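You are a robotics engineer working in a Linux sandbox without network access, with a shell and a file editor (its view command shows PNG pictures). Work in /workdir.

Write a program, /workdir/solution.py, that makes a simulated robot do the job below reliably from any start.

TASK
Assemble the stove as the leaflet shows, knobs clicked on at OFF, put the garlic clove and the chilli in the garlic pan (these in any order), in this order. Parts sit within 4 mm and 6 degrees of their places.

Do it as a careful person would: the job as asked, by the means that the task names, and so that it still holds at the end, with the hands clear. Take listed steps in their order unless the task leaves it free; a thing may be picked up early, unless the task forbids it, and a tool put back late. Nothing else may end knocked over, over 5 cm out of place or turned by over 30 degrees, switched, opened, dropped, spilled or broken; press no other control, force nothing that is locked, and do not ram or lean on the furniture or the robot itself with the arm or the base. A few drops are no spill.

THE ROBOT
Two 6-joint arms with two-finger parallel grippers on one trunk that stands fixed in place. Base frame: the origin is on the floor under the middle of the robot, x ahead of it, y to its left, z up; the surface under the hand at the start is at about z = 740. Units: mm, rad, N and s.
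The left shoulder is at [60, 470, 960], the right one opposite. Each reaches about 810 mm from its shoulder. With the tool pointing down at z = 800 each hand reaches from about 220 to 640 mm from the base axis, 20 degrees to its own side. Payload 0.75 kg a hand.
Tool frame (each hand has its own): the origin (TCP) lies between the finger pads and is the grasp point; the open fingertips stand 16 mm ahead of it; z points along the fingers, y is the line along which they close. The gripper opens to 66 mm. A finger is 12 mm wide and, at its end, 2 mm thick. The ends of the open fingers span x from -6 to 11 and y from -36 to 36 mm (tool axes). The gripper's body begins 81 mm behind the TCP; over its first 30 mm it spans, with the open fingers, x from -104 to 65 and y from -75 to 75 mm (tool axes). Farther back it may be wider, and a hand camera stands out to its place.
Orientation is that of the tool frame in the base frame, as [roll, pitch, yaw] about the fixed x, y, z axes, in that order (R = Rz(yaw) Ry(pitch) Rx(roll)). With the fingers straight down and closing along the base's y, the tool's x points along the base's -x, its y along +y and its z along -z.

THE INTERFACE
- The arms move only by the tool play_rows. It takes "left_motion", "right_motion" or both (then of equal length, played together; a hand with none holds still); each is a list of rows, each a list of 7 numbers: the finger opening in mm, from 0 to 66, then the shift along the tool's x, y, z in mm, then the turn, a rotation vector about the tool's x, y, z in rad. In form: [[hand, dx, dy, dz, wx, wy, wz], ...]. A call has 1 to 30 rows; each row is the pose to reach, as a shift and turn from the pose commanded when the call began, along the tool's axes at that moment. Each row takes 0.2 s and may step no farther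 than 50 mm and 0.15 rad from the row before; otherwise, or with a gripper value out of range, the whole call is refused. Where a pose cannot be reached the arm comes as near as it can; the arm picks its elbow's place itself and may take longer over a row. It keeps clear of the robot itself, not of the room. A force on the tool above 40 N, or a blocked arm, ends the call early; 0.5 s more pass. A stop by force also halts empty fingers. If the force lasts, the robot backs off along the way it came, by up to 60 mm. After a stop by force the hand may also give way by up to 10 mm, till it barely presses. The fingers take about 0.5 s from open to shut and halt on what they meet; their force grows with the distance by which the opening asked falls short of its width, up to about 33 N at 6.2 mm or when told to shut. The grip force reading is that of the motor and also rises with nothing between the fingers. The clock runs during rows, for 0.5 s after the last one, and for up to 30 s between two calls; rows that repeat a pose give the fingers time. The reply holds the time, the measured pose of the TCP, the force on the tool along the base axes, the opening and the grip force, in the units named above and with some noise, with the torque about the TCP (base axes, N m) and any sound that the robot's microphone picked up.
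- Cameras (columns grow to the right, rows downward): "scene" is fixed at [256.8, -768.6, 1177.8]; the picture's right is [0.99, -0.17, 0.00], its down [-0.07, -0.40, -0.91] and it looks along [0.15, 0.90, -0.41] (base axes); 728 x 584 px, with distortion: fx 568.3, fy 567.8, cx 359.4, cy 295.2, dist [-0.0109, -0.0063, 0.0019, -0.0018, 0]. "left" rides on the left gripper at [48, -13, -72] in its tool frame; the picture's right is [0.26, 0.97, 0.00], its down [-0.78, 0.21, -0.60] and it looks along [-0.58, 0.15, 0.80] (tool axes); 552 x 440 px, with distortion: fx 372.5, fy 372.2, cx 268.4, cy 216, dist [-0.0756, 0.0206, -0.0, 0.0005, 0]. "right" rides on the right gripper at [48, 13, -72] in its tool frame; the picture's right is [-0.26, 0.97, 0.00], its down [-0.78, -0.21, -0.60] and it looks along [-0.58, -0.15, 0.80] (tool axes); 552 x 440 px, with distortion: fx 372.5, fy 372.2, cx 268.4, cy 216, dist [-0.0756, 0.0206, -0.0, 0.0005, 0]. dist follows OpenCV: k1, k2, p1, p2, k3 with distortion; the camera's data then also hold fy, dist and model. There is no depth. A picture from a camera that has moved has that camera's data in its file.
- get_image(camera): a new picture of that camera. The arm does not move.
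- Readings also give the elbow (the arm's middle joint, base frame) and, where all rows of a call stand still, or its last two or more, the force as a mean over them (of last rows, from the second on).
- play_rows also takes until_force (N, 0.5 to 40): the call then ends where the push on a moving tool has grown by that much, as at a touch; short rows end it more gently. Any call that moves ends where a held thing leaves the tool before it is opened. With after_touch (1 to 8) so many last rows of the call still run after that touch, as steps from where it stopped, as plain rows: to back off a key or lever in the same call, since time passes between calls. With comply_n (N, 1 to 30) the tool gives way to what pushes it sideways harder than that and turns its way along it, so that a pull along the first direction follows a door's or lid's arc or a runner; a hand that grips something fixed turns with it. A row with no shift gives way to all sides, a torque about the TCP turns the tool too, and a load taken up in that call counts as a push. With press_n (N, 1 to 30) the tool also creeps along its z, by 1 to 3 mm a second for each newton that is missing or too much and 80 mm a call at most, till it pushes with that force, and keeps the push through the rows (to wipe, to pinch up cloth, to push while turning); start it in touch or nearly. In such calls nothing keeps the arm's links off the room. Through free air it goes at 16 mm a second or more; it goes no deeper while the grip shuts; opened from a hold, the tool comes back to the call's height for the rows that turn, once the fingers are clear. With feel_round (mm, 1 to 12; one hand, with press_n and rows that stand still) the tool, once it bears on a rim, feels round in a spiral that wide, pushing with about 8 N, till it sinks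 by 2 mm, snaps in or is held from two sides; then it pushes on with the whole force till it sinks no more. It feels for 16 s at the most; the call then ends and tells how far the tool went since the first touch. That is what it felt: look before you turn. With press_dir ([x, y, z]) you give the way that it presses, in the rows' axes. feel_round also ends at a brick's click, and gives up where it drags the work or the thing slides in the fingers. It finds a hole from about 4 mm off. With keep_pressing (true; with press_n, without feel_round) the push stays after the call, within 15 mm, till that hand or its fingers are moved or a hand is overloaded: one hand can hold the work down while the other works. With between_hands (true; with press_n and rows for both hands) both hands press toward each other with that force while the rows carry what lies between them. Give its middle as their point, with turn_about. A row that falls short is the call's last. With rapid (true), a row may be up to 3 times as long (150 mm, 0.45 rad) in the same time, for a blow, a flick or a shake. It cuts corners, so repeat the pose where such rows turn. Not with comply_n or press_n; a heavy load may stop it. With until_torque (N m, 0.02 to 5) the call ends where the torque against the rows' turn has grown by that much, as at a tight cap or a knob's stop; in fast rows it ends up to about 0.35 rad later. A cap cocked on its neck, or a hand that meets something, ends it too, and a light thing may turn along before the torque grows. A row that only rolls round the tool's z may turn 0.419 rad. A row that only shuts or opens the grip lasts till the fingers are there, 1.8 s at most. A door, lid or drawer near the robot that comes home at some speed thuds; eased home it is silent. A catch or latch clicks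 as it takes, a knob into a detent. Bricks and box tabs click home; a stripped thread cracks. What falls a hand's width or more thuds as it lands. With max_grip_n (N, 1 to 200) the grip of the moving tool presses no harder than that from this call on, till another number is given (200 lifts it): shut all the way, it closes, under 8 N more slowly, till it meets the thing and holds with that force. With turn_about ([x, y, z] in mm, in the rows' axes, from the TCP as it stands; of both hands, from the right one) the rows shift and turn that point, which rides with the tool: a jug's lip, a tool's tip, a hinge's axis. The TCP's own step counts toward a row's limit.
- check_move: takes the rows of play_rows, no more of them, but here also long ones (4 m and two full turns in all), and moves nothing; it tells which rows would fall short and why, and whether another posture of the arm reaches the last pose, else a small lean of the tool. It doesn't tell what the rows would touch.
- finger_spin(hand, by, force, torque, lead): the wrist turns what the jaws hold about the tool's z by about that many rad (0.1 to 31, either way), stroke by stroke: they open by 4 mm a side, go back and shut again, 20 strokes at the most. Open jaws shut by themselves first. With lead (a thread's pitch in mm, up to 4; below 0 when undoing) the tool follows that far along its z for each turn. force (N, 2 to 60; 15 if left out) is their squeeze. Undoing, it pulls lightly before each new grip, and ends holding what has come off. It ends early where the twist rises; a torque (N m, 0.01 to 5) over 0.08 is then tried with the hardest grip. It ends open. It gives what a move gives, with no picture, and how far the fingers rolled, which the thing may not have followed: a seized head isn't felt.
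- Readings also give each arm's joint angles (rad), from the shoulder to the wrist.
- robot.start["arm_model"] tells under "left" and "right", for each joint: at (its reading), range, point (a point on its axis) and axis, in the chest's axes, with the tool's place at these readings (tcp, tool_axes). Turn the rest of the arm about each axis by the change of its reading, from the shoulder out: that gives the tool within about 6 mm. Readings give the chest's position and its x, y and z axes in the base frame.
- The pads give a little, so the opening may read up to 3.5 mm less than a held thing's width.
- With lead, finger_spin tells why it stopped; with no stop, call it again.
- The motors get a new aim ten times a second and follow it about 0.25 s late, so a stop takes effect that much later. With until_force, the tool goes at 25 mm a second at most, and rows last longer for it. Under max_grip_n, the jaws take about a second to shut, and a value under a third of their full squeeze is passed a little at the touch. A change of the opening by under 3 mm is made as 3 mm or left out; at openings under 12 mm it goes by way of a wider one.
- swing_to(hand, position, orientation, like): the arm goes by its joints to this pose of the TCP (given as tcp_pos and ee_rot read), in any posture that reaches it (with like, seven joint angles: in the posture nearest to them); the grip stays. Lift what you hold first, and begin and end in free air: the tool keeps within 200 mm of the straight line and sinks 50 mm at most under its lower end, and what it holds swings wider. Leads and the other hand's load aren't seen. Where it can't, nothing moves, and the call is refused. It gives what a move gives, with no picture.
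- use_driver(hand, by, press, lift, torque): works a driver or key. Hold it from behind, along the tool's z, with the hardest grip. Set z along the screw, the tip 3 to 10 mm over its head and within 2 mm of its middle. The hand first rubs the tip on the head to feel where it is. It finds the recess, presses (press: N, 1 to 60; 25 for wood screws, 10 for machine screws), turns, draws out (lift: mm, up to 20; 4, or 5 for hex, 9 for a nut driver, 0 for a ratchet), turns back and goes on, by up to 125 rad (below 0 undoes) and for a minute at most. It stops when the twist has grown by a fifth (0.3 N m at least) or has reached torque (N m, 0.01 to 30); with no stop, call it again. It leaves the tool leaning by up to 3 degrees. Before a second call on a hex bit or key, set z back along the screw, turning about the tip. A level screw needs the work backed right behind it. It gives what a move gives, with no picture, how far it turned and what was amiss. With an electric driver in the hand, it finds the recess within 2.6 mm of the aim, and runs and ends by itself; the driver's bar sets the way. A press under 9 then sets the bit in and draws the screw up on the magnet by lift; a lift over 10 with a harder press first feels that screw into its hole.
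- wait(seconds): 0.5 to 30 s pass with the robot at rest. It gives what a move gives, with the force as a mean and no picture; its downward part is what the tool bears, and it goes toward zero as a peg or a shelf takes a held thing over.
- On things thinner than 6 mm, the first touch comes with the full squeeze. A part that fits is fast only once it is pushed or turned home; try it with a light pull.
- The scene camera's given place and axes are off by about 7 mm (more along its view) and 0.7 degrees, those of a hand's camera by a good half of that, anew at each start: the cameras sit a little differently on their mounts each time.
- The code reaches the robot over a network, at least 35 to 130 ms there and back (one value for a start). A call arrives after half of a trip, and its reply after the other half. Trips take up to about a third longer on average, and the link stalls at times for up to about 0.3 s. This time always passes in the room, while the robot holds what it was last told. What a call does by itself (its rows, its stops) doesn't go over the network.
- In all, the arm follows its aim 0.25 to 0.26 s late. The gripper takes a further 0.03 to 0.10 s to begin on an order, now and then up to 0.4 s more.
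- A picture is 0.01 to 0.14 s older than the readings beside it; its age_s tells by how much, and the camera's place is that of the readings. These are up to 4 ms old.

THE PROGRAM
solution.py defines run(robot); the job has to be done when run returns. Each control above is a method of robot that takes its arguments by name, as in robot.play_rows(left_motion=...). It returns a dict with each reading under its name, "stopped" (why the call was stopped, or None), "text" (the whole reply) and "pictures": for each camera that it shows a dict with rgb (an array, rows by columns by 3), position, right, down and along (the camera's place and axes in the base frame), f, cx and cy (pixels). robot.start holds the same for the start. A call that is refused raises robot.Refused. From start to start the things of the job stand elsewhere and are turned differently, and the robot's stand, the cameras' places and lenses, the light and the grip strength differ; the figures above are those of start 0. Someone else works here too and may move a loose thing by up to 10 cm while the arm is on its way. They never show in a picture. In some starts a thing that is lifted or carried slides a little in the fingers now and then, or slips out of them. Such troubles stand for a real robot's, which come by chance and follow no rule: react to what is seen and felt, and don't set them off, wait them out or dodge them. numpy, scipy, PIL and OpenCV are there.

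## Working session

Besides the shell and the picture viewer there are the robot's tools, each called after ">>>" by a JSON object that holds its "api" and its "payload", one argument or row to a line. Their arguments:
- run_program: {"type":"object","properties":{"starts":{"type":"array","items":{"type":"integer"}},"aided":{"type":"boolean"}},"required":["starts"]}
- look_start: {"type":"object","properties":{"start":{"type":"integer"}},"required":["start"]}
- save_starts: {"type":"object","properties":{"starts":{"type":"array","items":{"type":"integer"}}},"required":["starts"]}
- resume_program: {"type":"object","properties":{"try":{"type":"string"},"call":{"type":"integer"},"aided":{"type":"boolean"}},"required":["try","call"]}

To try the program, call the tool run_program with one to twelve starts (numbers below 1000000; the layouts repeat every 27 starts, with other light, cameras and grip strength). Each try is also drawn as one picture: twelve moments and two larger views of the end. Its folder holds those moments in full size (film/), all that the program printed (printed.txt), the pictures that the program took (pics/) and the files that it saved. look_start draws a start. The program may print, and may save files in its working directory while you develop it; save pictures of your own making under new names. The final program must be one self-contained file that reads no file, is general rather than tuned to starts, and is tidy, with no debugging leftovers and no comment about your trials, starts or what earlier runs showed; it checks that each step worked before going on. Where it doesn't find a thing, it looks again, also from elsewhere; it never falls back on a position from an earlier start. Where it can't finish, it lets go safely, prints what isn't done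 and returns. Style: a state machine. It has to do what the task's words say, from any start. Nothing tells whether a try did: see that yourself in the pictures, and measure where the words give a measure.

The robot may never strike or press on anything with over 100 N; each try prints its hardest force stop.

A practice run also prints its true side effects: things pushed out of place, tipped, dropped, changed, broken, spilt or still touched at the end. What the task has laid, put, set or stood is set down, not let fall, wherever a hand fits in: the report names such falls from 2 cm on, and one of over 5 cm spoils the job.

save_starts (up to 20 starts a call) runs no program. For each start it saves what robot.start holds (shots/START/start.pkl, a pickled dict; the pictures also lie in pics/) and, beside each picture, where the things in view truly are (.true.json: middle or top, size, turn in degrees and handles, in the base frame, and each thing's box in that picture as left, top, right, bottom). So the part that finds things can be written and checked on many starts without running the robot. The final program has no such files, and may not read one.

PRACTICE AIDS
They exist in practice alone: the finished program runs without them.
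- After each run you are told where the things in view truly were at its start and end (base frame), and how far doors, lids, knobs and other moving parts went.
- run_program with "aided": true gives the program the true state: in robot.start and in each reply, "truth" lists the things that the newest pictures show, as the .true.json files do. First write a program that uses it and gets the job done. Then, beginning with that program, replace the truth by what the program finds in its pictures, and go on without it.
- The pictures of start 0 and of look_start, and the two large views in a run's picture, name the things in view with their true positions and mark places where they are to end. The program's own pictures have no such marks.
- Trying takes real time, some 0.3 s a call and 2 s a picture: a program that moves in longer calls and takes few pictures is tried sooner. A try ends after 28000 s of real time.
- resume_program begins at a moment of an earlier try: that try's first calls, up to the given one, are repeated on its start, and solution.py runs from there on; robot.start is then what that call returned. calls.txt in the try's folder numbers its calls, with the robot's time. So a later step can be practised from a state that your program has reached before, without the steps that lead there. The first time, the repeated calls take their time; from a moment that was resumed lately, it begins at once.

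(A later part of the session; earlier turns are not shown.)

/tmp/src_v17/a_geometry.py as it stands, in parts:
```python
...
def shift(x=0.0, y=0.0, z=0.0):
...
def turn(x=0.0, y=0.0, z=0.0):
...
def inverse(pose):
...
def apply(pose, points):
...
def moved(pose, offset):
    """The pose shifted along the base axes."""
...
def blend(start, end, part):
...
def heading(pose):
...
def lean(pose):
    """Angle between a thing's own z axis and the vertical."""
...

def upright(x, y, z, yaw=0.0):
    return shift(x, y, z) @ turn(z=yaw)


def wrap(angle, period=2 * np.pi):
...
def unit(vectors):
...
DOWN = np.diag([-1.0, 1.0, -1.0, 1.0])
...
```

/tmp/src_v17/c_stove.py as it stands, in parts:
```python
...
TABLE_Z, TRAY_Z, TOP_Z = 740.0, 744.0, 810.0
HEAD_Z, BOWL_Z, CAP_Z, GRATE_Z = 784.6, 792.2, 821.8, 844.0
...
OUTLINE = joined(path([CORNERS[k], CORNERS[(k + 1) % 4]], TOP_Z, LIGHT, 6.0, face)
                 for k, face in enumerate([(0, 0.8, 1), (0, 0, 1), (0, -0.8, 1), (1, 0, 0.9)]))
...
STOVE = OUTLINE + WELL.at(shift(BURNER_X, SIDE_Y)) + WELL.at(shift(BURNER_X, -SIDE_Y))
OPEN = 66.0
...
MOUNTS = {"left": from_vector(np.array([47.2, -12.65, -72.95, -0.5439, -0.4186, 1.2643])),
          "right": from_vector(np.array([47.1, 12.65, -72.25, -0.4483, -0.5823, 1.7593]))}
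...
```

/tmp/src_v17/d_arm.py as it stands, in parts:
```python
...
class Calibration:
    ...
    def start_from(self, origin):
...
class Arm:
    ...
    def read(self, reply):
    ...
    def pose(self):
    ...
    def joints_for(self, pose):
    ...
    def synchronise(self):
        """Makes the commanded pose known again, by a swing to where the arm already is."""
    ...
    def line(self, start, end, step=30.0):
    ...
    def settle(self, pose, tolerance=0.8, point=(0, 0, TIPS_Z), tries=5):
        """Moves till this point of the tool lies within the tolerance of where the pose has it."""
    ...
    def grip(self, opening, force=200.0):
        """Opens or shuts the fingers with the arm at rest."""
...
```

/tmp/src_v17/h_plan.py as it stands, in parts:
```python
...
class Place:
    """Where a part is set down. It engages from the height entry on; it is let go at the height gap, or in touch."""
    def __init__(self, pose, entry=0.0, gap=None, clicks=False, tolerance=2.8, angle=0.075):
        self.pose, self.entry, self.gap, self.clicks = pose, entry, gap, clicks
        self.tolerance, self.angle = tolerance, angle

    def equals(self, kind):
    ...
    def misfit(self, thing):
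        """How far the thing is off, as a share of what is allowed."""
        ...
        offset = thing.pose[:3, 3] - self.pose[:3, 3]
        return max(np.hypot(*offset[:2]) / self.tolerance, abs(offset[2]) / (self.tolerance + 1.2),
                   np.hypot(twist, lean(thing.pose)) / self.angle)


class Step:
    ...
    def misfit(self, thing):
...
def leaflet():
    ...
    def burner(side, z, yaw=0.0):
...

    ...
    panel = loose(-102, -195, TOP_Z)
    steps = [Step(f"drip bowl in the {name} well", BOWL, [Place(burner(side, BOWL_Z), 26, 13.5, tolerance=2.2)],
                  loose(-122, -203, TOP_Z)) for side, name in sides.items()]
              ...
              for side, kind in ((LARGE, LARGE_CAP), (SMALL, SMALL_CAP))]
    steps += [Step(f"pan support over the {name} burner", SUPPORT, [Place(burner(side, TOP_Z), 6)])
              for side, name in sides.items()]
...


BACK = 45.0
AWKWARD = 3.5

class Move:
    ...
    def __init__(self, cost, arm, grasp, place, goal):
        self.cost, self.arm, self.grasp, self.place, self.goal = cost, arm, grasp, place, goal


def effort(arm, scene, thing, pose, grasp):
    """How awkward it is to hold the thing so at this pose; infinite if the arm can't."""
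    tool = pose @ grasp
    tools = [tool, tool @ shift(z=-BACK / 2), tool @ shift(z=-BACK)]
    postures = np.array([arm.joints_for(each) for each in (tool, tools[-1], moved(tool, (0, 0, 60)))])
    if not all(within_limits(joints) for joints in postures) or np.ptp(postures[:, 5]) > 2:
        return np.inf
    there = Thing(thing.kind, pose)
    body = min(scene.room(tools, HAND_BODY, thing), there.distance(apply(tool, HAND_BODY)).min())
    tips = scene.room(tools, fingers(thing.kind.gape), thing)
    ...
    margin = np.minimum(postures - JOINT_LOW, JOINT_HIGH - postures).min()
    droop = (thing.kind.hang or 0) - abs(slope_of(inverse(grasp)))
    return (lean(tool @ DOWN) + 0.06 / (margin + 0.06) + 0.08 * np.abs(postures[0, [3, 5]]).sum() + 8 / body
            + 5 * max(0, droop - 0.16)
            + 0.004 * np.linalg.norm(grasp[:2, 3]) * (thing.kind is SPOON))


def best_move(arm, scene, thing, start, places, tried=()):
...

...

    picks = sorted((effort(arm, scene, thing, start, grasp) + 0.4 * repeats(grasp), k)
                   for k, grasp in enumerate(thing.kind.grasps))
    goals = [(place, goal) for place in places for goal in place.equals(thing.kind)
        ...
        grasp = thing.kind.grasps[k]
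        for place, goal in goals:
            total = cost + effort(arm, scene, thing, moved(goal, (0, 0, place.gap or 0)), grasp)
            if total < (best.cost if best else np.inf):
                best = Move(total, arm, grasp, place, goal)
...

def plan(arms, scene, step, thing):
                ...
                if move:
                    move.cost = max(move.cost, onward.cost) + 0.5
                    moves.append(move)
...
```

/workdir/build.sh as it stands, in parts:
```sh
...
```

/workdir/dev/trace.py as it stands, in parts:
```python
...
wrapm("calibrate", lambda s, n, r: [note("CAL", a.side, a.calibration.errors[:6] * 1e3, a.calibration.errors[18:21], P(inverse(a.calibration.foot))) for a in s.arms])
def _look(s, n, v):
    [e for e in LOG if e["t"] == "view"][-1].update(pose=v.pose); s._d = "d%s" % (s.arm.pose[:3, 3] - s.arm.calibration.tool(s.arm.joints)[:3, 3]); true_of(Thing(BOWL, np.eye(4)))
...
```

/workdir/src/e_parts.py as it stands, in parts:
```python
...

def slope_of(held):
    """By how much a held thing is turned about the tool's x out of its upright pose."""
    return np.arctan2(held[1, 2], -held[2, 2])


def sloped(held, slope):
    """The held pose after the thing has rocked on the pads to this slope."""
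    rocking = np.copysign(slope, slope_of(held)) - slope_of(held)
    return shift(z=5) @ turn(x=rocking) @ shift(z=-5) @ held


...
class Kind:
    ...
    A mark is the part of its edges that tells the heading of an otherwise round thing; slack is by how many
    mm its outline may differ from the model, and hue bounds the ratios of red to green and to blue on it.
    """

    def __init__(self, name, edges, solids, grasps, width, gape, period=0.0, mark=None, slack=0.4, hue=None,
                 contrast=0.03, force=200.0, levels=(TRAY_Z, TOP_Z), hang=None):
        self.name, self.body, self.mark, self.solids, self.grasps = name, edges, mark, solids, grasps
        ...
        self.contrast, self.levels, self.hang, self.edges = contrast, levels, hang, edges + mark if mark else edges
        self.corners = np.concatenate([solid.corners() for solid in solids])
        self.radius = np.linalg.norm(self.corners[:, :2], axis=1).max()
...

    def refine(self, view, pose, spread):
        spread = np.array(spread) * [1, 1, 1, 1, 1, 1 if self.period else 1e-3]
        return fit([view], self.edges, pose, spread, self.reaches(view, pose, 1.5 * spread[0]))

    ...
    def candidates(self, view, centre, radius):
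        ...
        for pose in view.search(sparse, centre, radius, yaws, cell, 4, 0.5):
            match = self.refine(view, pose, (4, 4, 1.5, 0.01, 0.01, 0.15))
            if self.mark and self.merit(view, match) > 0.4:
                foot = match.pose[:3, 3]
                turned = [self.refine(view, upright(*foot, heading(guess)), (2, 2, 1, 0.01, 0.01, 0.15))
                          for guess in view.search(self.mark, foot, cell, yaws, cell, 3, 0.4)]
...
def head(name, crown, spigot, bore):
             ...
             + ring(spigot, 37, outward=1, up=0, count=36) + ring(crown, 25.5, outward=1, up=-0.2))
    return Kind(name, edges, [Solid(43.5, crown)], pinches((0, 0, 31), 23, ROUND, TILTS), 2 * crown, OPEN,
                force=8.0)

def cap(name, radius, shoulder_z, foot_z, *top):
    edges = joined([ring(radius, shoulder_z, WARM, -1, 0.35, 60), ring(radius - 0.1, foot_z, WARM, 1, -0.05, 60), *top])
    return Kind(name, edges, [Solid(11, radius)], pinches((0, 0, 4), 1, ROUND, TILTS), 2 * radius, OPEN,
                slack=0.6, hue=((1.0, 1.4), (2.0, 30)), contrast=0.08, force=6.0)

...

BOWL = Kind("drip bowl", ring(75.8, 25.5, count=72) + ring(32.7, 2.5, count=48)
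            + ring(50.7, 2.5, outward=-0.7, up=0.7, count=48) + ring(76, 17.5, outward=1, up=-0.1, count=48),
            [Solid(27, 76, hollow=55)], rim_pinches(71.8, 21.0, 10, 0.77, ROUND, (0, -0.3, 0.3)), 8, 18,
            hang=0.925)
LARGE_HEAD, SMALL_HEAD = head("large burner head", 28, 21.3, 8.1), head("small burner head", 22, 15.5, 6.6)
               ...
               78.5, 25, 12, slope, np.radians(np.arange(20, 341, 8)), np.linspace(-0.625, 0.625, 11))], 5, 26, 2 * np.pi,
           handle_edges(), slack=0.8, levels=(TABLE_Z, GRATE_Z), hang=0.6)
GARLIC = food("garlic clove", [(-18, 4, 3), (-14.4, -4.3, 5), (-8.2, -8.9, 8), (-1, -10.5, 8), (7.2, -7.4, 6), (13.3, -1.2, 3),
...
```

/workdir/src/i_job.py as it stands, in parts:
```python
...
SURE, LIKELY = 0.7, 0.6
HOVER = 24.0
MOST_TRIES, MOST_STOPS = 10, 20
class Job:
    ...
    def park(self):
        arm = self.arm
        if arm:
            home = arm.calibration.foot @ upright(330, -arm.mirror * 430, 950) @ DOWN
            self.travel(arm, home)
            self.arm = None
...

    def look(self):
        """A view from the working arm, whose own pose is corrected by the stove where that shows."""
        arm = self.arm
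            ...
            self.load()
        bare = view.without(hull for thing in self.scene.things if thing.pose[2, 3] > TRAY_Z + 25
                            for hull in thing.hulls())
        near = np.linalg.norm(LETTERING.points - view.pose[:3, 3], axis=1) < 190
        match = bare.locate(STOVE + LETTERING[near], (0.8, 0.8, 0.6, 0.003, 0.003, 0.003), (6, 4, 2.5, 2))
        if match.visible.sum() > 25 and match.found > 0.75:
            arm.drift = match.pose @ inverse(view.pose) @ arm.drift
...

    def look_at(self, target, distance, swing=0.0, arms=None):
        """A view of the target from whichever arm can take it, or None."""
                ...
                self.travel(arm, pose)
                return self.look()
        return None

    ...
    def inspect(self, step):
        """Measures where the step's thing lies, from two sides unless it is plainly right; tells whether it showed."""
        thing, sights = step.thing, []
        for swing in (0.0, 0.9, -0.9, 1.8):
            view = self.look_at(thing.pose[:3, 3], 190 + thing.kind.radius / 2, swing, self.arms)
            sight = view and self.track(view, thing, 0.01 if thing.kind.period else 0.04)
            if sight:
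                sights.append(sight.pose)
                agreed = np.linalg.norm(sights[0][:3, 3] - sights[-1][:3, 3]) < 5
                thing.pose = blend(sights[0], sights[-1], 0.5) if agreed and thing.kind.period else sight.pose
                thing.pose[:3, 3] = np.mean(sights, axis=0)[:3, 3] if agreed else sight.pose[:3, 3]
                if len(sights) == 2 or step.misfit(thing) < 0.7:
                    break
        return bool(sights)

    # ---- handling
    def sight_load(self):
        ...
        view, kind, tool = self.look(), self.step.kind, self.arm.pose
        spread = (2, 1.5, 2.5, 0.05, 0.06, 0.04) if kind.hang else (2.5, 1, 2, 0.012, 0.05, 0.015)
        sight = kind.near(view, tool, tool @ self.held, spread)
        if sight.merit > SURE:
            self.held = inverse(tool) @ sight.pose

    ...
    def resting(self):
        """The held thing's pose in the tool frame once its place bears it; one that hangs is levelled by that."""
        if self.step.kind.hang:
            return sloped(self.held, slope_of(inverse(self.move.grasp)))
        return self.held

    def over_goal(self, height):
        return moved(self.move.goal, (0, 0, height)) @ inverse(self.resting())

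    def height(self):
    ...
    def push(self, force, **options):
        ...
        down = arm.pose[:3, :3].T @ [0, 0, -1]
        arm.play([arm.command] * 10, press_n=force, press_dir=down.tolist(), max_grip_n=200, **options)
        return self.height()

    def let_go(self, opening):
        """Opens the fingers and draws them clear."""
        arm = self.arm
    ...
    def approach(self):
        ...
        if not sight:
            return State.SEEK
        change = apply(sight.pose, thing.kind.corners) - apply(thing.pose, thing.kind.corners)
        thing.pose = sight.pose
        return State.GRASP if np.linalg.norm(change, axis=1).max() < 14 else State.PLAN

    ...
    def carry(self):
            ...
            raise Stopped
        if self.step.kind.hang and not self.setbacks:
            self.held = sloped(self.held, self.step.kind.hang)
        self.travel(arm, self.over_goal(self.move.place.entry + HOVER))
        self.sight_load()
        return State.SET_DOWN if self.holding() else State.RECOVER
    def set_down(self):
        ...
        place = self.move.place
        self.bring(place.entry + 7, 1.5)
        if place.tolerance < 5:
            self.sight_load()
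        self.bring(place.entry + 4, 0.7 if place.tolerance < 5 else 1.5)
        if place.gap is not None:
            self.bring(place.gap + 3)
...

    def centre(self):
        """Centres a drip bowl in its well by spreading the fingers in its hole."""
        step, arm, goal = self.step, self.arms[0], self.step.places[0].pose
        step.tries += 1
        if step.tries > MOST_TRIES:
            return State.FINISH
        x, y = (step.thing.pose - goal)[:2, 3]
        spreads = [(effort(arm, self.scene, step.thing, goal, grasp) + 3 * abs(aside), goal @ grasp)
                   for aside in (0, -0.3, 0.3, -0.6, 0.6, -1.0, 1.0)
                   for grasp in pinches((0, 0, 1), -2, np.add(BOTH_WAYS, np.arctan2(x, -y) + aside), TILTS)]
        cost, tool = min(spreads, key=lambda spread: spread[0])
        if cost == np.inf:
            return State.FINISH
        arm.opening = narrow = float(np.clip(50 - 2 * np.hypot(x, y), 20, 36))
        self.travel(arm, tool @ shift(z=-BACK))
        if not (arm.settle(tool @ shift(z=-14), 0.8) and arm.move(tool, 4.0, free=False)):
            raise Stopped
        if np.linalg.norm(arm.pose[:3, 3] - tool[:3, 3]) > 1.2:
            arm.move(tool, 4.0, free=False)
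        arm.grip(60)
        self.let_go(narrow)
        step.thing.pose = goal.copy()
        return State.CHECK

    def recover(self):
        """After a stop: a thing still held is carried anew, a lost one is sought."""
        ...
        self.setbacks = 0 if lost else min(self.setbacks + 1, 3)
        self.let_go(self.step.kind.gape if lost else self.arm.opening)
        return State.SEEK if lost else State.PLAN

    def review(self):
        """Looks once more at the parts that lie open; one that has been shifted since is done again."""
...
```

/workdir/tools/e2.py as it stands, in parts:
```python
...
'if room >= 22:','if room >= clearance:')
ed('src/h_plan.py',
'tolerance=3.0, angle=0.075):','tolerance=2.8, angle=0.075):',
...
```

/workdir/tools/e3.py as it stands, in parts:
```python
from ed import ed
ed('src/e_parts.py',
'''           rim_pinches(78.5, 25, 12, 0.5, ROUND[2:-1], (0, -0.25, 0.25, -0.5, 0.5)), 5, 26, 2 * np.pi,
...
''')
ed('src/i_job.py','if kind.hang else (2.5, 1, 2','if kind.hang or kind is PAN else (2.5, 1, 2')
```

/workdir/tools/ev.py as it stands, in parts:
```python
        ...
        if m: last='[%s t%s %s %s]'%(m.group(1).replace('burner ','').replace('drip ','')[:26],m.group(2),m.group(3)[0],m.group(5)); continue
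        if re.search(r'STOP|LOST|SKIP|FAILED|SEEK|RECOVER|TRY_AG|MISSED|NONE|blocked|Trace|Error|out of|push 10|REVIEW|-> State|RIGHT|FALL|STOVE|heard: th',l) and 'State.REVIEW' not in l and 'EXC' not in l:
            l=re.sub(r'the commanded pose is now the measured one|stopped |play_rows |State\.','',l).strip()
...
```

```bash
cd /workdir/tools; cp -r ../src /tmp/src_v18; cat > e1.py <<'E'
from ed import ed
ed('src/a_geometry.py','''def upright(x, y''','''def rocked(point, way, angle):
    """A turn about a level line through the point, by which what lies along this way sinks."""
    return shift(*point) @ turn(*angle * np.cross([0, 0, 1], way)) @ shift(*-point)


def upright(x, y''')
ed('src/e_parts.py','''def slope_of(held):
    """By how much a held thing is turned about the tool's x out of its upright pose."""
    return np.arctan2(held[1, 2], -held[2, 2])


def sloped(held, slope):
    """The held pose after the thing has rocked on the pads to this slope."""
    rocking = np.copysign(slope, slope_of(held)) - slope_of(held)
    return shift(z=5) @ turn(x=rocking) @ shift(z=-5) @ held
''','''def slope_of(grasp):
    return np.arcsin(abs(grasp[2, 1]))
''',
'''mm its outline may differ from the model, and hue bounds the ratios of red to green and to blue on it.
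''','''mm its outline may differ from the model, and hue bounds the ratios of red to green and to blue on it.
    A thing that is held by its rim droops till the rim has about the slope hang, and lands on its far edge
    first, whose radius and height are its heel.
''',
'''levels=(TRAY_Z, TOP_Z), hang=None):''','''levels=(TRAY_Z, TOP_Z), hang=None, heel=None):''',
'''        self.corners = np''','''        self.heel = heel
        self.corners = np''',
'''hang=0.925)''','''hang=1.17, heel=(76, 17.5))''',
'''hang=0.6)''','''hang=0.6, heel=(65, 0))''',
'''2 * crown, OPEN,
                force=8.0)''','''2 * crown,
                min(OPEN, 2 * crown + 14), force=8.0)''',
'''2 * radius, OPEN,
                slack=0.6''','''2 * radius,
                min(OPEN, 2 * radius + 14), slack=0.6''')
ed('src/h_plan.py','''        self.cost, self.arm, self.grasp, self.place, self.goal = cost, arm, grasp, place, goal
''','''        self.cost, self.arm, self.grasp, self.place, self.goal = cost, arm, grasp, place, goal
        self.pivot = apply(grasp, (0, 0, 5))
        self.across = unit(self.pivot * [-1, -1, 0])

    def droop(self, held):
        """By how much a thing that is held so has sunk on the side away from the pinch."""
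        return np.arcsin((self.grasp @ held)[:3, 2] @ self.across)

    def drooping(self, held, droop):
        """The held pose after the thing has rocked on the pads to this droop."""
        return held @ rocked(self.pivot, self.across, droop - self.droop(held))
''',
'''    droop = (thing.kind.hang or 0) - abs(slope_of(inverse(grasp)))
''','',
'''            + 5 * max(0, droop - 0.16)
''','''            + 3 * max(0, 0.5 - slope_of(grasp)) * bool(thing.kind.hang)
''',
'''        for place, goal in goals:
            total = cost + effort(arm, scene, thing, moved(goal, (0, 0, place.gap or 0)), grasp)
''','''        posture, slant = arm.joints_for(start @ grasp), max(0, lean(grasp @ DOWN) - 0.2) * (not thing.kind.hang)
        for place, goal in goals:
            total = (cost + effort(arm, scene, thing, moved(goal, (0, 0, place.gap or 0)), grasp)
                     + 0.12 * np.abs(arm.joints_for(goal @ grasp) - posture)[3:].sum() + 3 * slant * place.exact)
''',
'''        self.tolerance, self.angle = tolerance, angle
''','''        self.tolerance, self.angle, self.exact = tolerance, angle, tolerance < 5
''',
'''[Place(burner(side, BOWL_Z), 26, 13.5, tolerance=2.2)]''','''[Place(burner(side, BOWL_Z), 26, 13.5, tolerance=3.3)]''',
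'''[Place(burner(side, TOP_Z), 6)]''','''[Place(burner(side, TOP_Z), 6, tolerance=3.3)]''',
'''abs(offset[2]) / (self.tolerance + 1.2),''','''abs(offset[2]) / (3.2 if self.exact else self.tolerance),''',
'''AWKWARD = 3.5''','''AWKWARD = 2.2''',
'''onward.cost) + 0.5''','''onward.cost) + 0.8''')
E
python e1.py; cat > t51.py <<'E'
from rl import *
import time
for name in sys.argv[1:]:
    r=Run(name); out=[]
    for e in r.log:
        if e['t']=='near' and e['kind']=='drip bowl' and np.abs(e['frame']-e['pose']).max()>1:
            v=r.view(e['n']); tool=e['frame']; held=inverse(tool)@e['pose']
            lev=upright(*e['pose'][:3,3],heading(e['pose']))
            piv=apply(inverse(held),(0,0,5)); ac=unit(piv*[-1,-1,0]); d0=np.arcsin(apply(e['pose']*[1,1,1,0],ac)[2]*-1)
            t=time.time(); sp=(2,1.5,2.5,0.04,0.06,0.04)
            gs=[BOWL.near(v,tool,e['pose']@rocked(piv,ac,d-d0),sp,10) for d in np.arange(0,0.6,0.07)]
            b=max(gs,key=Thing.rank); s=BOWL.near(v,tool,b.pose,sp)
            T=min((x for x in r.truth(e['n']) if x[0]=='drip bowl'),key=lambda x:np.linalg.norm(x[1]-s.pose[:3,3]))
            out.append('%d %.2f>%.2f tilt %.0f/%s err %s'%(e['n'],e['merit'],s.merit,np.degrees(lean(s.pose)),T[3]['tilt'],(apply(s.pose,(0,0,13))-T[1]).round().astype(int)))
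    print(name,'%.1fs'%(time.time()-t),' | '.join(out))
E
OMP_NUM_THREADS=1 python t51.py 18_1 18_2 18_3 18_6 18_8 18_9 18_11
```

```text
18_1 1.4s 89 0.45>0.65 tilt 14/14 err [-1  0  1] | 114 0.92>0.93 tilt 16/17 err [1 0 0] | 117 0.82>0.84 tilt 13/14 err [1 0 0] | 142 0.40>0.76 tilt 27/27 err [-1 -2  1] | 148 0.33>0.94 tilt 19/19 err [-1 -1  0]
18_2 1.8s 87 0.85>0.85 tilt 13/13 err [ 2 -1  1] | 114 0.91>0.97 tilt 15/15 err [0 0 1] | 117 0.85>0.85 tilt 14/14 err [-1  0  1] | 147 0.37>0.71 tilt 24/24 err [2 0 2] | 153 0.37>0.90 tilt 18/18 err [2 1 0]
18_3 1.2s 95 0.86>0.86 tilt 12/12 err [ 0 -1  1] | 115 0.51>0.76 tilt 22/22 err [1 0 1] | 121 0.74>0.77 tilt 16/16 err [0 0 0] | 126 0.84>0.85 tilt 20/20 err [0 0 0] | 132 0.88>0.91 tilt 14/14 err [1 0 0] | 153 0.29>0.88 tilt 23/23 err [ 0 -1  0] | 156 0.44>0.90 tilt 18/18 err [ 0 -1 -1]
18_6 3.4s 98 0.91>0.89 tilt 13/13 err [ 1 -3  1] | 124 0.90>0.91 tilt 10/10 err [-1  1  1] | 126 0.89>0.88 tilt 11/11 err [-1  1  1] | 147 0.38>0.59 tilt 42/28 err [-13  -6 -13] | 151 0.47>0.51 tilt 21/21 err [0 5 0] | 157 0.53>0.57 tilt 13/15 err [-1  1 -1]
18_8 2.9s 95 0.86>0.88 tilt 15/15 err [ 1 -1  1] | 121 0.93>0.96 tilt 23/23 err [-1  1  0] | 127 0.86>0.86 tilt 17/18 err [-1  1  0] | 131 0.91>0.91 tilt 19/20 err [-1  1  1] | 136 0.76>0.77 tilt 14/14 err [-1  1  0] | 161 0.43>0.56 tilt 39/22 err [-13  -7 -19] | 167 0.39>0.44 tilt 27/16 err [-20   2 -16]Traceback (most recent call last):
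  File "/workdir/tools/t51.py", line 13, in <module>
    T=min((x for x in r.truth(e['n']) if x[0]=='drip bowl'),key=lambda x:np.linalg.norm(x[1]-s.pose[:3,3]))
                      ~~~~~~~^^^^^^^^
  File "/workdir/tools/rl.py", line 25, in truth
    if 'centre' in t: out.append((t['name'],apply(inverse(s.S),t['centre']),np.radians(t['yaw'])-heading(s.S),t))
                                                                                       ~^^^^^^^
KeyError: 'yaw'
```

```bash
cd /workdir/tools; sed -i "s/np.radians(t\['yaw'\])-heading/np.radians(t.get('yaw',0))-heading/" rl.py; OMP_NUM_THREADS=1 python t51.py 18_9 18_11 18_5 18_7 18_10; python - <<'E'
from rl import *
ims=[]
for name,n in (('18_6',151),('18_8',161),('18_8',167),('18_3',156)):
    r=Run(name); v=r.view(n); im=v.rgb[...,::-1].astype(np.uint8); im[v.clear<0.5]=im[v.clear<0.5]//2+np.uint8([50,0,0]); ims.append(label(im,f'{name} {n}'))
cv2.imwrite('/workdir/view/m.png',np.vstack([np.hstack(ims[:2]),np.hstack(ims[2:])]))
E
```

```text
18_9 2.8s 97 0.92>0.89 tilt 14/13 err [-1  0  1] | 121 0.92>0.92 tilt 11/11 err [ 2  0 -1] | 124 0.91>0.93 tilt 11/11 err [ 1  0 -1] | 152 0.42>0.47 tilt 22/22 err [-1  0  0] | 158 0.69>0.69 tilt 16/16 err [0 0 0]
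18_11 3.3s 94 0.86>0.85 tilt 14/14 err [-1  0  1] | 117 0.99>0.99 tilt 22/22 err [1 0 1] | 123 0.83>0.83 tilt 17/17 err [1 0 0] | 127 0.91>0.93 tilt 20/20 err [1 0 0] | 132 0.92>0.90 tilt 14/14 err [1 0 0] | 156 0.64>0.66 tilt 13/13 err [ 1 -1  0] | 158 0.67>0.67 tilt 12/12 err [ 0 -1  0]
18_5 2.1s 96 0.86>0.86 tilt 14/14 err [ 1 -1  1] | 118 0.54>0.80 tilt 20/20 err [ 0 -1  0] | 124 0.77>0.78 tilt 15/15 err [ 0  0 -1] | 180 0.59>0.60 tilt 11/11 err [ 0 -1  1] | 186 0.72>0.73 tilt 11/11 err [0 0 0]
18_7 1.4s 94 0.85>0.88 tilt 13/13 err [-1  0  0] | 115 0.93>0.93 tilt 17/17 err [0 1 1] | 120 0.88>0.88 tilt 13/13 err [0 1 1] | 154 0.37>0.80 tilt 21/21 err [-1 -1  1] | 160 0.69>0.91 tilt 15/15 err [ 0 -1 -1]
18_10 2.6s 120 0.85>0.90 tilt 14/14 err [0 0 1] | 145 0.92>0.92 tilt 11/11 err [1 0 1] | 147 0.92>0.92 tilt 10/11 err [1 0 1] | 171 0.59>0.61 tilt 10/11 err [-1 -2  0] | 174 0.67>0.68 tilt 10/11 err [-1 -2  0]
```

View /workdir/view/m.png

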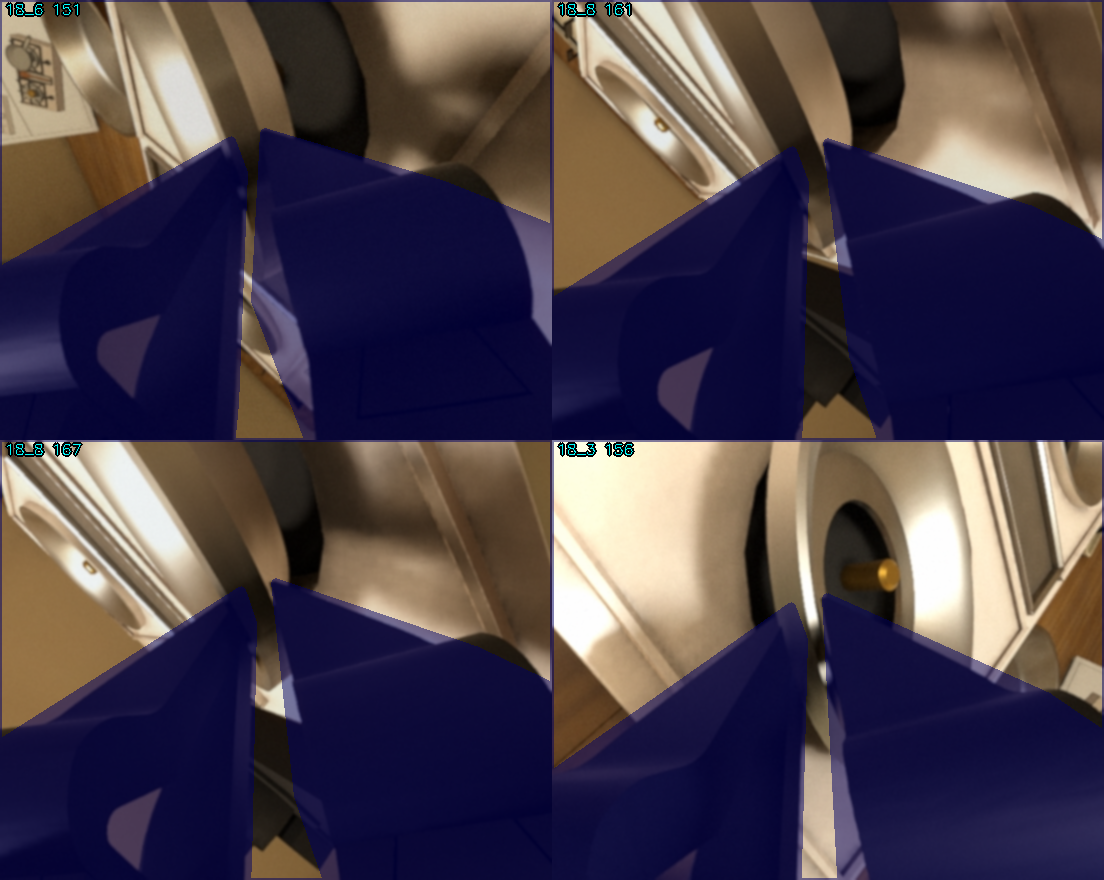

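```bash
cd /workdir/tools; python - <<'E'
from rl import *
for name in ['18_%d'%k for k in (1,2,3,5,6,7,8,9,10,11)]:
    r=Run(name); out=[]
    for e in r.log:
        if e['t']=='near' and e['kind'] in('drip bowl','garlic pan') and np.abs(e['frame']-e['pose']).max()>1:
            held=inverse(e['frame'])@e['pose']; side=r.calls[e['n']]['kw']['camera']
            c=(inverse(MOUNTS[side])@held)[:3,3]; s='%s%s %.0f(%.0f %.0f)'%(e['kind'][0],side[0],np.degrees(np.arccos(unit(c)[2])),*np.degrees(np.arctan(c[:2]/c[2])))
            if not out or out[-1][1][:3]!=s[:3] or e['n']-out[-1][0]>14: out.append((e['n'],s+' m%.2f'%e['merit']))
    print(name,' | '.join('%d %s'%o for o in out))
for side in MOUNTS:
  print(side,[ '%.0f'%np.degrees(np.arccos(unit((inverse(g@MOUNTS[side]))[:3,3])[2])) for g in BOWL.grasps[:6]])
E
```

```text
18_1 89 dr 13(-8 -10) m0.45 | 114 dl 24(-10 -22) m0.92 | 142 dr 19(12 -15) m0.40
18_2 87 dr 23(10 -21) m0.85 | 114 dl 23(-10 -21) m0.91 | 147 dr 18(12 -14) m0.37 | 581 gl 29(-20 -23) m0.73
18_3 95 dr 23(10 -21) m0.86 | 115 dl 23(-10 -22) m0.51 | 132 dl 20(-5 -19) m0.88 | 153 dr 19(12 -15) m0.29 | 580 gl 31(-20 -26) m0.98 | 607 gl 29(-20 -23) m0.72
18_5 96 dr 23(10 -21) m0.86 | 118 dl 23(-10 -21) m0.54 | 180 dr 19(-10 -17) m0.59 | 550 gl 31(-20 -26) m0.87 | 578 gl 29(-20 -23) m0.77 | 603 gl 29(-20 -23) m0.84
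18_6 98 dr 23(10 -22) m0.91 | 124 dl 24(-10 -22) m0.90 | 147 dr 18(-10 -16) m0.38 | 590 gl 27(-21 -18) m0.66 | 617 gl 29(-20 -23) m0.80
18_7 94 dr 19(12 -15) m0.85 | 115 dl 23(-10 -21) m0.93 | 154 dr 30(10 -29) m0.37 | 509 gl 31(-20 -26) m0.89
18_8 95 dr 24(10 -22) m0.86 | 121 dl 23(-10 -21) m0.93 | 136 dl 23(-3 -23) m0.76 | 161 dr 26(-14 -23) m0.43 | 600 gl 30(-20 -24) m0.93
18_9 97 dr 23(10 -21) m0.92 | 121 dl 23(-10 -21) m0.92 | 152 dr 20(-10 -17) m0.42 | 596 gl 31(-20 -26) m0.66
18_10 120 dr 23(10 -21) m0.85 | 145 dl 23(-10 -21) m0.92 | 171 dr 19(-10 -16) m0.59 | 817 gl 33(-21 -28) m0.87 | 841 gl 27(-20 -20) m0.92 | 864 gl 30(-20 -23) m0.84 | 888 gl 27(-20 -20) m0.77
18_11 94 dr 23(10 -21) m0.86 | 117 dl 23(-10 -21) m0.99 | 132 dl 21(-4 -21) m0.92 | 156 dr 20(-10 -17) m0.64 | 523 gl 31(-20 -26) m0.89
left ['25', '20', '31', '14', '21', '26']
right ['20', '25', '26', '21', '14', '31']
```

```bash
cd /workdir/tools; python - <<'E'
from rl import *
for name in ['18_%d'%k for k in (1,2,3,5,6,7,8,9,10,11)]:
    r=Run(name); out=[]
    for e in r.log:
        if e['t']=='near' and e['kind'] in('drip bowl','garlic pan') and np.abs(e['frame']-e['pose']).max()>1:
            held=inverse(e['frame'])@e['pose']; side=r.calls[e['n']]['kw']['camera']
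            c=(inverse(held)@MOUNTS[side])[:3,3]; s='%s%s %.0f'%(e['kind'][0],side[0],c[2])
            if not out or out[-1][1][:3]!=s[:3] or e['n']-out[-1][0]>14: out.append((e['n'],s+' m%.2f'%e['merit']))
    print(name,' | '.join('%d %s'%o for o in out))
for side in MOUNTS:
  print(side,[ '%.0f'%(g@MOUNTS[side])[2,3] for g in BOWL.grasps[:6]])
E
```

```text
18_1 89 dr 65 m0.45 | 114 dl 77 m0.92 | 142 dr 85 m0.40
18_2 87 dr 77 m0.85 | 114 dl 77 m0.91 | 147 dr 86 m0.37 | 581 gl 94 m0.73
18_3 95 dr 77 m0.86 | 115 dl 78 m0.51 | 132 dl 65 m0.88 | 153 dr 85 m0.29 | 580 gl 89 m0.98 | 607 gl 94 m0.72
18_5 96 dr 77 m0.86 | 118 dl 77 m0.54 | 180 dr 57 m0.59 | 550 gl 90 m0.87 | 578 gl 93 m0.77 | 603 gl 95 m0.84
18_6 98 dr 78 m0.91 | 124 dl 78 m0.90 | 147 dr 57 m0.38 | 590 gl 103 m0.66 | 617 gl 94 m0.80
18_7 94 dr 85 m0.85 | 115 dl 77 m0.93 | 154 dr 67 m0.37 | 509 gl 89 m0.89
18_8 95 dr 77 m0.86 | 121 dl 78 m0.93 | 136 dl 66 m0.76 | 161 dr 46 m0.43 | 600 gl 95 m0.93
18_9 97 dr 77 m0.92 | 121 dl 78 m0.92 | 152 dr 57 m0.42 | 596 gl 89 m0.66
18_10 120 dr 77 m0.85 | 145 dl 78 m0.92 | 171 dr 58 m0.59 | 817 gl 82 m0.87 | 841 gl 98 m0.92 | 864 gl 94 m0.84 | 888 gl 99 m0.77
18_11 94 dr 77 m0.86 | 117 dl 78 m0.99 | 132 dl 65 m0.92 | 156 dr 56 m0.64 | 523 gl 88 m0.89
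left ['85', '67', '73', '75', '92', '55']
right ['67', '85', '55', '92', '74', '72']
```

```bash
cd /workdir/tools; cat > e2.py <<'E'
from ed import ed
ed('src/h_plan.py','''    return (lean(tool @ DOWN) + 0.06 / (margin + 0.06) + 0.08 * np.abs(postures[0, [3, 5]]).sum() + 8 / body
            + 3 * max(0, 0.5 - slope_of(grasp)) * bool(thing.kind.hang)
            + 0.004 * np.linalg.norm(grasp[:2, 3]) * (thing.kind is SPOON))
''','''    return lean(tool @ DOWN) + 0.06 / (margin + 0.06) + 0.08 * np.abs(postures[0, [3, 5]]).sum() + 8 / body


def drawback(arm, kind, grasp):
    """What speaks against a grasp wherever it is used: a long lever, much droop or a poor view of the thing."""
    if kind.hang:
        return 3 * max(0, 0.5 - slope_of(grasp)) + 0.04 * max(0, 84 - (grasp @ arm.calibration.mount)[2, 3])
    return 0.01 * np.linalg.norm(grasp[:2, 3]) * (kind is SPOON)
''',
'''    picks = sorted((effort(arm, scene, thing, start, grasp) + 0.4 * repeats(grasp), k)
''','''    picks = sorted((effort(arm, scene, thing, start, grasp) + drawback(arm, thing.kind, grasp) + 0.4 * repeats(grasp), k)
''')
ed('src/i_job.py','''        bare = view.without(hull for thing in self.scene.things if thing.pose[2, 3] > TRAY_Z + 25
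                            for hull in thing.hulls())
        near''','''        near''',
'''match = bare.locate(''','''match = self.bare(view).locate(''',
'''    def look_at(self''','''    def bare(self, view):
        """The view without the things that lie on the stove or above it."""
        return view.without(hull for thing in self.scene.things if thing.pose[2, 3] > TRAY_Z + 25
                            for hull in thing.hulls())

    def relocate(self):
        """Looks whether the stove has been shifted; if so the frame follows it, and True is given."""
        views = [self.look_at((x, y, TOP_Z), 260, swing, self.arms[:1], False)
                 for x, y, swing in ((-80, -160, 0.0), (-80, 170, 0.0), (80, -170, 0.6), (80, 170, 0.6))]
        match = fit([self.bare(view) for view in views if view], STOVE, np.eye(4), (8, 8, 1e-3, 1e-5, 1e-5, 0.03),
                    (30, 18, 10, 5, 2.5))
        if match.found < 0.65 or np.abs(apply(match.pose, OUTLINE.points) - OUTLINE.points).max() < 1.5:
            return False
        back = inverse(match.pose)
        for arm in self.arms:
            arm.calibration.start_from(back @ arm.calibration.origin)
        self.scene.to_base = self.scene.to_base @ match.pose
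        for thing in self.scene.things:
            if thing.pose[2, 3] < TRAY_Z + 25 or thing is self.step.thing:
                thing.pose = back @ thing.pose
        return True

    def look_at(self''',
'''    def look(self):
        """A view from the working arm, whose own pose is corrected by the stove where that shows."""''',
'''    def look(self, corrected=True):
        """A view from the working arm, whose own pose may be corrected by the stove where that shows."""''',
'''        if match.visible.sum() > 25 and''','''        if corrected and match.visible.sum() > 25 and''',
'''swing=0.0, arms=None):''','''swing=0.0, arms=None, corrected=True):''',
'''                return self.look()
''','''                return self.look(corrected)
''',
'''        thing, sights = step.thing, []
        for swing in (0.0, 0.9, -0.9, 1.8):
            view = self.look_at(thing.pose[:3, 3], 190 + thing.kind.radius / 2, swing, self.arms)
            sight = view and self.track(view, thing, 0.01 if thing.kind.period else 0.04)
            if sight:
                sights.append(sight.pose)
                agreed = np.linalg.norm(sights[0][:3, 3] - sights[-1][:3, 3]) < 5
                thing.pose = blend(sights[0], sights[-1], 0.5) if agreed and thing.kind.period else sight.pose
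                thing.pose[:3, 3] = np.mean(sights, axis=0)[:3, 3] if agreed else sight.pose[:3, 3]
                if len(sights) == 2 or step.misfit(thing) < 0.7:
                    break
        return bool(sights)
''','''        thing, kind, views = step.thing, step.kind, []
        tilt = 0.01 if kind.period else 0.04
        for swing in (0.0, 0.9, -0.9, 1.8):
            view = self.look_at(thing.pose[:3, 3], 190 + kind.radius / 2, swing, self.arms)
            sight = view and self.track(view, thing, tilt)
            if sight:
                views = [view] + views * bool(np.linalg.norm((sight.pose - thing.pose)[:3, 3]) < 8)
                thing.pose = kind.refine(views, sight.pose, (2, 2, 2, tilt, tilt, 0.03)).pose if views[1:] else sight.pose
                if len(views) == 2 or step.misfit(thing) < 0.7:
                    break
        return bool(views)
''',
'''        spread = (2, 1.5, 2.5, 0.05, 0.06, 0.04) if kind.hang else (2.5, 1, 2, 0.012, 0.05, 0.015)
        sight = kind.near(view, tool, tool @ self.held, spread)
        if sight.merit > SURE:
''','''        pose, spread = tool @ self.held, (2.5, 1, 2, 0.012, 0.05, 0.015)
        if kind.hang:
            spread = (2, 1.5, 2.5, 0.04, 0.06, 0.04)
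            pose = max((kind.near(view, tool, tool @ self.move.drooping(self.held, droop), spread, 10)
                        for droop in np.arange(0, kind.hang - slope_of(self.move.grasp) + 0.2, 0.07)), key=Thing.rank).pose
        sight = kind.near(view, tool, pose, spread)
        if sight.merit > (LIKELY if kind.hang else SURE):
''',
'''        if self.step.kind.hang:
            return sloped(self.held, slope_of(inverse(self.move.grasp)))
        return self.held

    def over_goal(self, height):
        return moved(self.move.goal, (0, 0, height)) @ inverse(self.resting())
''','''        return self.move.drooping(self.held, 0.0) if self.step.kind.hang else self.held

    def over_goal(self, height):
        """The tool's pose that far over its last one; a hanging thing is kept with its heel over the heel's place."""
        move, heel, offset = self.move, self.step.kind.heel, np.array([0.0, 0.0, height])
        if heel:
            heel = move.across * heel[0] + [0, 0, heel[1]]
            droop = max(0.0, min(height / np.linalg.norm(move.pivot - heel), move.droop(self.held)))
            offset[:2] = (move.goal[:3, :3] @ (apply(rocked(heel, move.across, droop), move.pivot) - move.pivot))[:2]
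        return moved(move.goal, offset) @ inverse(self.resting())
''',
'''max_grip_n=200, **options)
        return self.height()
''','''max_grip_n=200, **options)
        height = self.height()
        arm.synchronise()
        return height
''',
'''        arm = self.arm
        arm.grip(opening)
''','''        arm = self.arm
        arm.synchronise()
        arm.grip(opening)
''',
'''        if self.step.kind.hang and not self.setbacks:
            self.held = sloped(self.held, self.step.kind.hang)
        self.travel(arm, self.over_goal(self.move.place.entry + HOVER))
''','''        if self.step.kind.hang:
            self.held = self.move.drooping(self.held, self.step.kind.hang - slope_of(self.move.grasp))
        self.travel(arm, self.over_goal(self.move.place.entry + HOVER + DROOP * bool(self.step.kind.hang)))
''',
'''HOVER = 24.0''','''HOVER, DROOP = 24.0, 35.0''',
'''        self.bring(place.entry + 7, 1.5)
        if place.tolerance < 5:
            self.sight_load()
        self.bring(place.entry + 4, 0.7 if place.tolerance < 5 else 1.5)
''','''        for height in np.arange(self.height() - 18, place.entry + 15, -18):
            self.bring(height, 2.5)
        self.bring(place.entry + 7, 1.5)
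        if place.exact:
            self.sight_load()
        self.bring(place.entry + 4, 0.7 if place.exact else 1.5)
''',
'''            return State.SEEK
        step.done = step.misfit''','''            return State.SEEK
        if step.misfit(step.thing) >= 1 and self.relocate():
            return State.CHECK
        step.done = step.misfit''',
'''        self.let_go(self.step.kind.gape if lost else self.arm.opening)
''','''        self.let_go(self.step.kind.gape if lost else self.arm.opening)
        if not lost:
            self.relocate()
''')
s=open('/workdir/src/i_job.py').read()
a=s.index('    def centre(self):'); b=s.index('    def recover(self):')
s=s[:a]+'''    def centre(self):
        """Seats a drip bowl that rides on the edge of its well: a fingertip draws the high side of its rim home."""
        step, arm, goal = self.step, self.arms[0], self.step.places[0].pose
        step.tries += 1
        outward = unit((step.thing.pose - goal)[:3, 3] * [1, 1, 0])
        rim = RIM_RADIUS * outward + [0, 0, RIM_HEIGHT]
        high, home = apply(step.thing.pose @ turn(z=-heading(step.thing.pose)), rim), apply(goal, rim)
        tools = pinches(high, high[2], ROUND, TILTS)
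        tool = min(tools, key=lambda tool: effort(arm, self.scene, step.thing, np.eye(4), tool)
                   + abs(tool[:3, 0] @ outward))
        if step.tries > MOST_TRIES or not arm.reaches(tool):
            return State.FINISH
        arm.opening = 0.0
        self.travel(arm, moved(tool, (0, 0, BACK)))
        if not arm.settle(moved(tool, (0, 0, 6)), 0.8):
            raise Stopped
        arm.follow(arm.line(arm.pose, tool, 3.0) + arm.line(tool, moved(tool, home - high - [0, 0, 1.5]), 2.0), False)
        arm.synchronise()
        arm.move(moved(arm.pose, (0, 0, BACK)), 9.0)
        step.thing.pose = goal.copy()
        return State.CHECK

'''+s[b:]
open('/workdir/src/i_job.py','w').write(s)
ed('src/e_parts.py','''BOWL = Kind(''','''RIM_RADIUS, RIM_HEIGHT = 73.0, 25.5
BOWL = Kind(''',
'''    def refine(self, view, pose, spread):''','''    def refine(self, views, pose, spread):''',
'''fit([view], self.edges, pose, spread, self.reaches(view, pose, 1.5 * spread[0]))''','''fit(views, self.edges, pose, spread, self.reaches(views[0], pose, 1.5 * spread[0]))''',
'''self.refine(view, pose, (4''','''self.refine([view], pose, (4''','''self.refine(view, upright''','''self.refine([view], upright''')
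E
python e2.py; cd ..; cat >> dev/trace.py <<'E'
wrapm("relocate", lambda s, n, r: note("#%d RELOCATE" % n, r, P(inverse(s.arms[0].calibration.origin))))
wrapm("look", lambda s, n, r, *a: None)
GOALS = {"drip bowl": [(35, 130, 805), (35, -130, 805)], "large burner head": [(35, 130, 807)], "small burner head": [(35, -130, 807)], "large burner cap": [(35, 130, 827)], "small burner cap": [(35, -130, 827)],
         "pan support": [(35, 130, 827, 0, 90), (35, -130, 827, 0, 90)], "stove knob": [(-104, 130, 823, 0, 360), (-104, -130, 823, 0, 360)], "stirring spoon": [(0, 0, 816, 0, 360)], "pan": [(35, -130, 848, -125, 360)],
         "garlic clove": [(35, -130, 856)], "chilli": [(35, -130, 856)]}
def judge():
    ROBOT.get_image(camera="scene"); last = {}
    for e in LOG:
        if e["t"] == "call":
            now = {}
            for t in e["o"].get("truth") or []: now.setdefault(t["name"], []).append(t)
            last.update(now)
    if not last: return
    b = last["table stove body"][0]; S = upright(*b["centre"][:2], 0, np.radians(b["yaw"] + 90)); bad = []; worst = 0
    for name, goals in GOALS.items():
        for g in goals:
            d, t = min(((apply(inverse(S), t.get("centre", t.get("top"))) - g[:3], t) for t in last.get(name, [])), key=lambda a: np.linalg.norm(a[0]), default=(np.ones(3) * 999, {}))
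            yaw = wrap(t.get("yaw", 0) - b["yaw"] - 90 - g[3] + (0 if name == "pan" else 0), g[4]) if len(g) > 3 else 0
            food = name in ("garlic clove", "chilli"); off = np.linalg.norm(d) if not food else max(np.hypot(*d[:2]) / 14, abs(d[2]) / 2); worst = max(worst, off * (not food))
            if off > 4 or not food and np.hypot(yaw, t.get("tilt") or 0) > 6: bad.append("%s %s yaw %.0f tilt %s" % (name, d.round(), yaw, t.get("tilt")))
    note("JUDGE", "BAD " + "; ".join(bad) if bad else "OK", "worst %.1f" % worst, "stove", apply(inverse(STOVE_T[0]), b["centre"])[:2], "t=%.0f" % ROBOT.clock)
def main(robot):
    job = Job(robot); tweak(job); job.run(); judge()
E
sed -i 's/def _look(s, n, v):/def _look(s, n, v, *a):/' dev/trace.py; sed -i 's/|RIGHT|FALL|STOVE|/|JUDGE|RELOC|CENTRE|UNSEEN|/' tools/ev.py
cat > dev/bowls.py <<'E'
def _missing(self):
    known = [thing.kind for thing in self.scene.things if thing.headed]
    return [BOWL] if known.count(BOWL) < 2 else []
Job.missing = _missing
def tweak(job): job.steps = job.steps[:2]
Job.review = lambda self: State.FINISH
E
./build.sh trace bowls; cd tools; python - <<'E'
from rl import *
r=Run('18_7'); n=max(r.calls)
for t in r.calls[n]['o']['truth']: print(t['name'],t.get('yaw'),t.get('tilt'),end='; ')
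E
```

```text
1795 solution.py
table stove body -95.0 0; drip bowl 45.0 0; large burner head -65.0 0; large burner cap -154.0 0; pan support -95.0 0; drip bowl -125.0 0; small burner head -18.0 0; small burner cap -48.0 0; pan support -95.0 0; stirring spoon -94.0 0; garlic pan -130.0 0; stove knob -95.0 0; stove knob -95.0 0; garlic clove -149.0 0; pan -130.0 None; chilli -154.0 0; 
```

```bash
cd /workdir; sed -i 's/- b\["yaw"\] - 90 - g\[3\] + (0 if name == "pan" else 0), g\[4\])/- b["yaw"] - g[3], g[4])/; s/848, -125, 360/848, -35, 360/' dev/trace.py; ./build.sh trace bowls
```

```text
1795 solution.py
```

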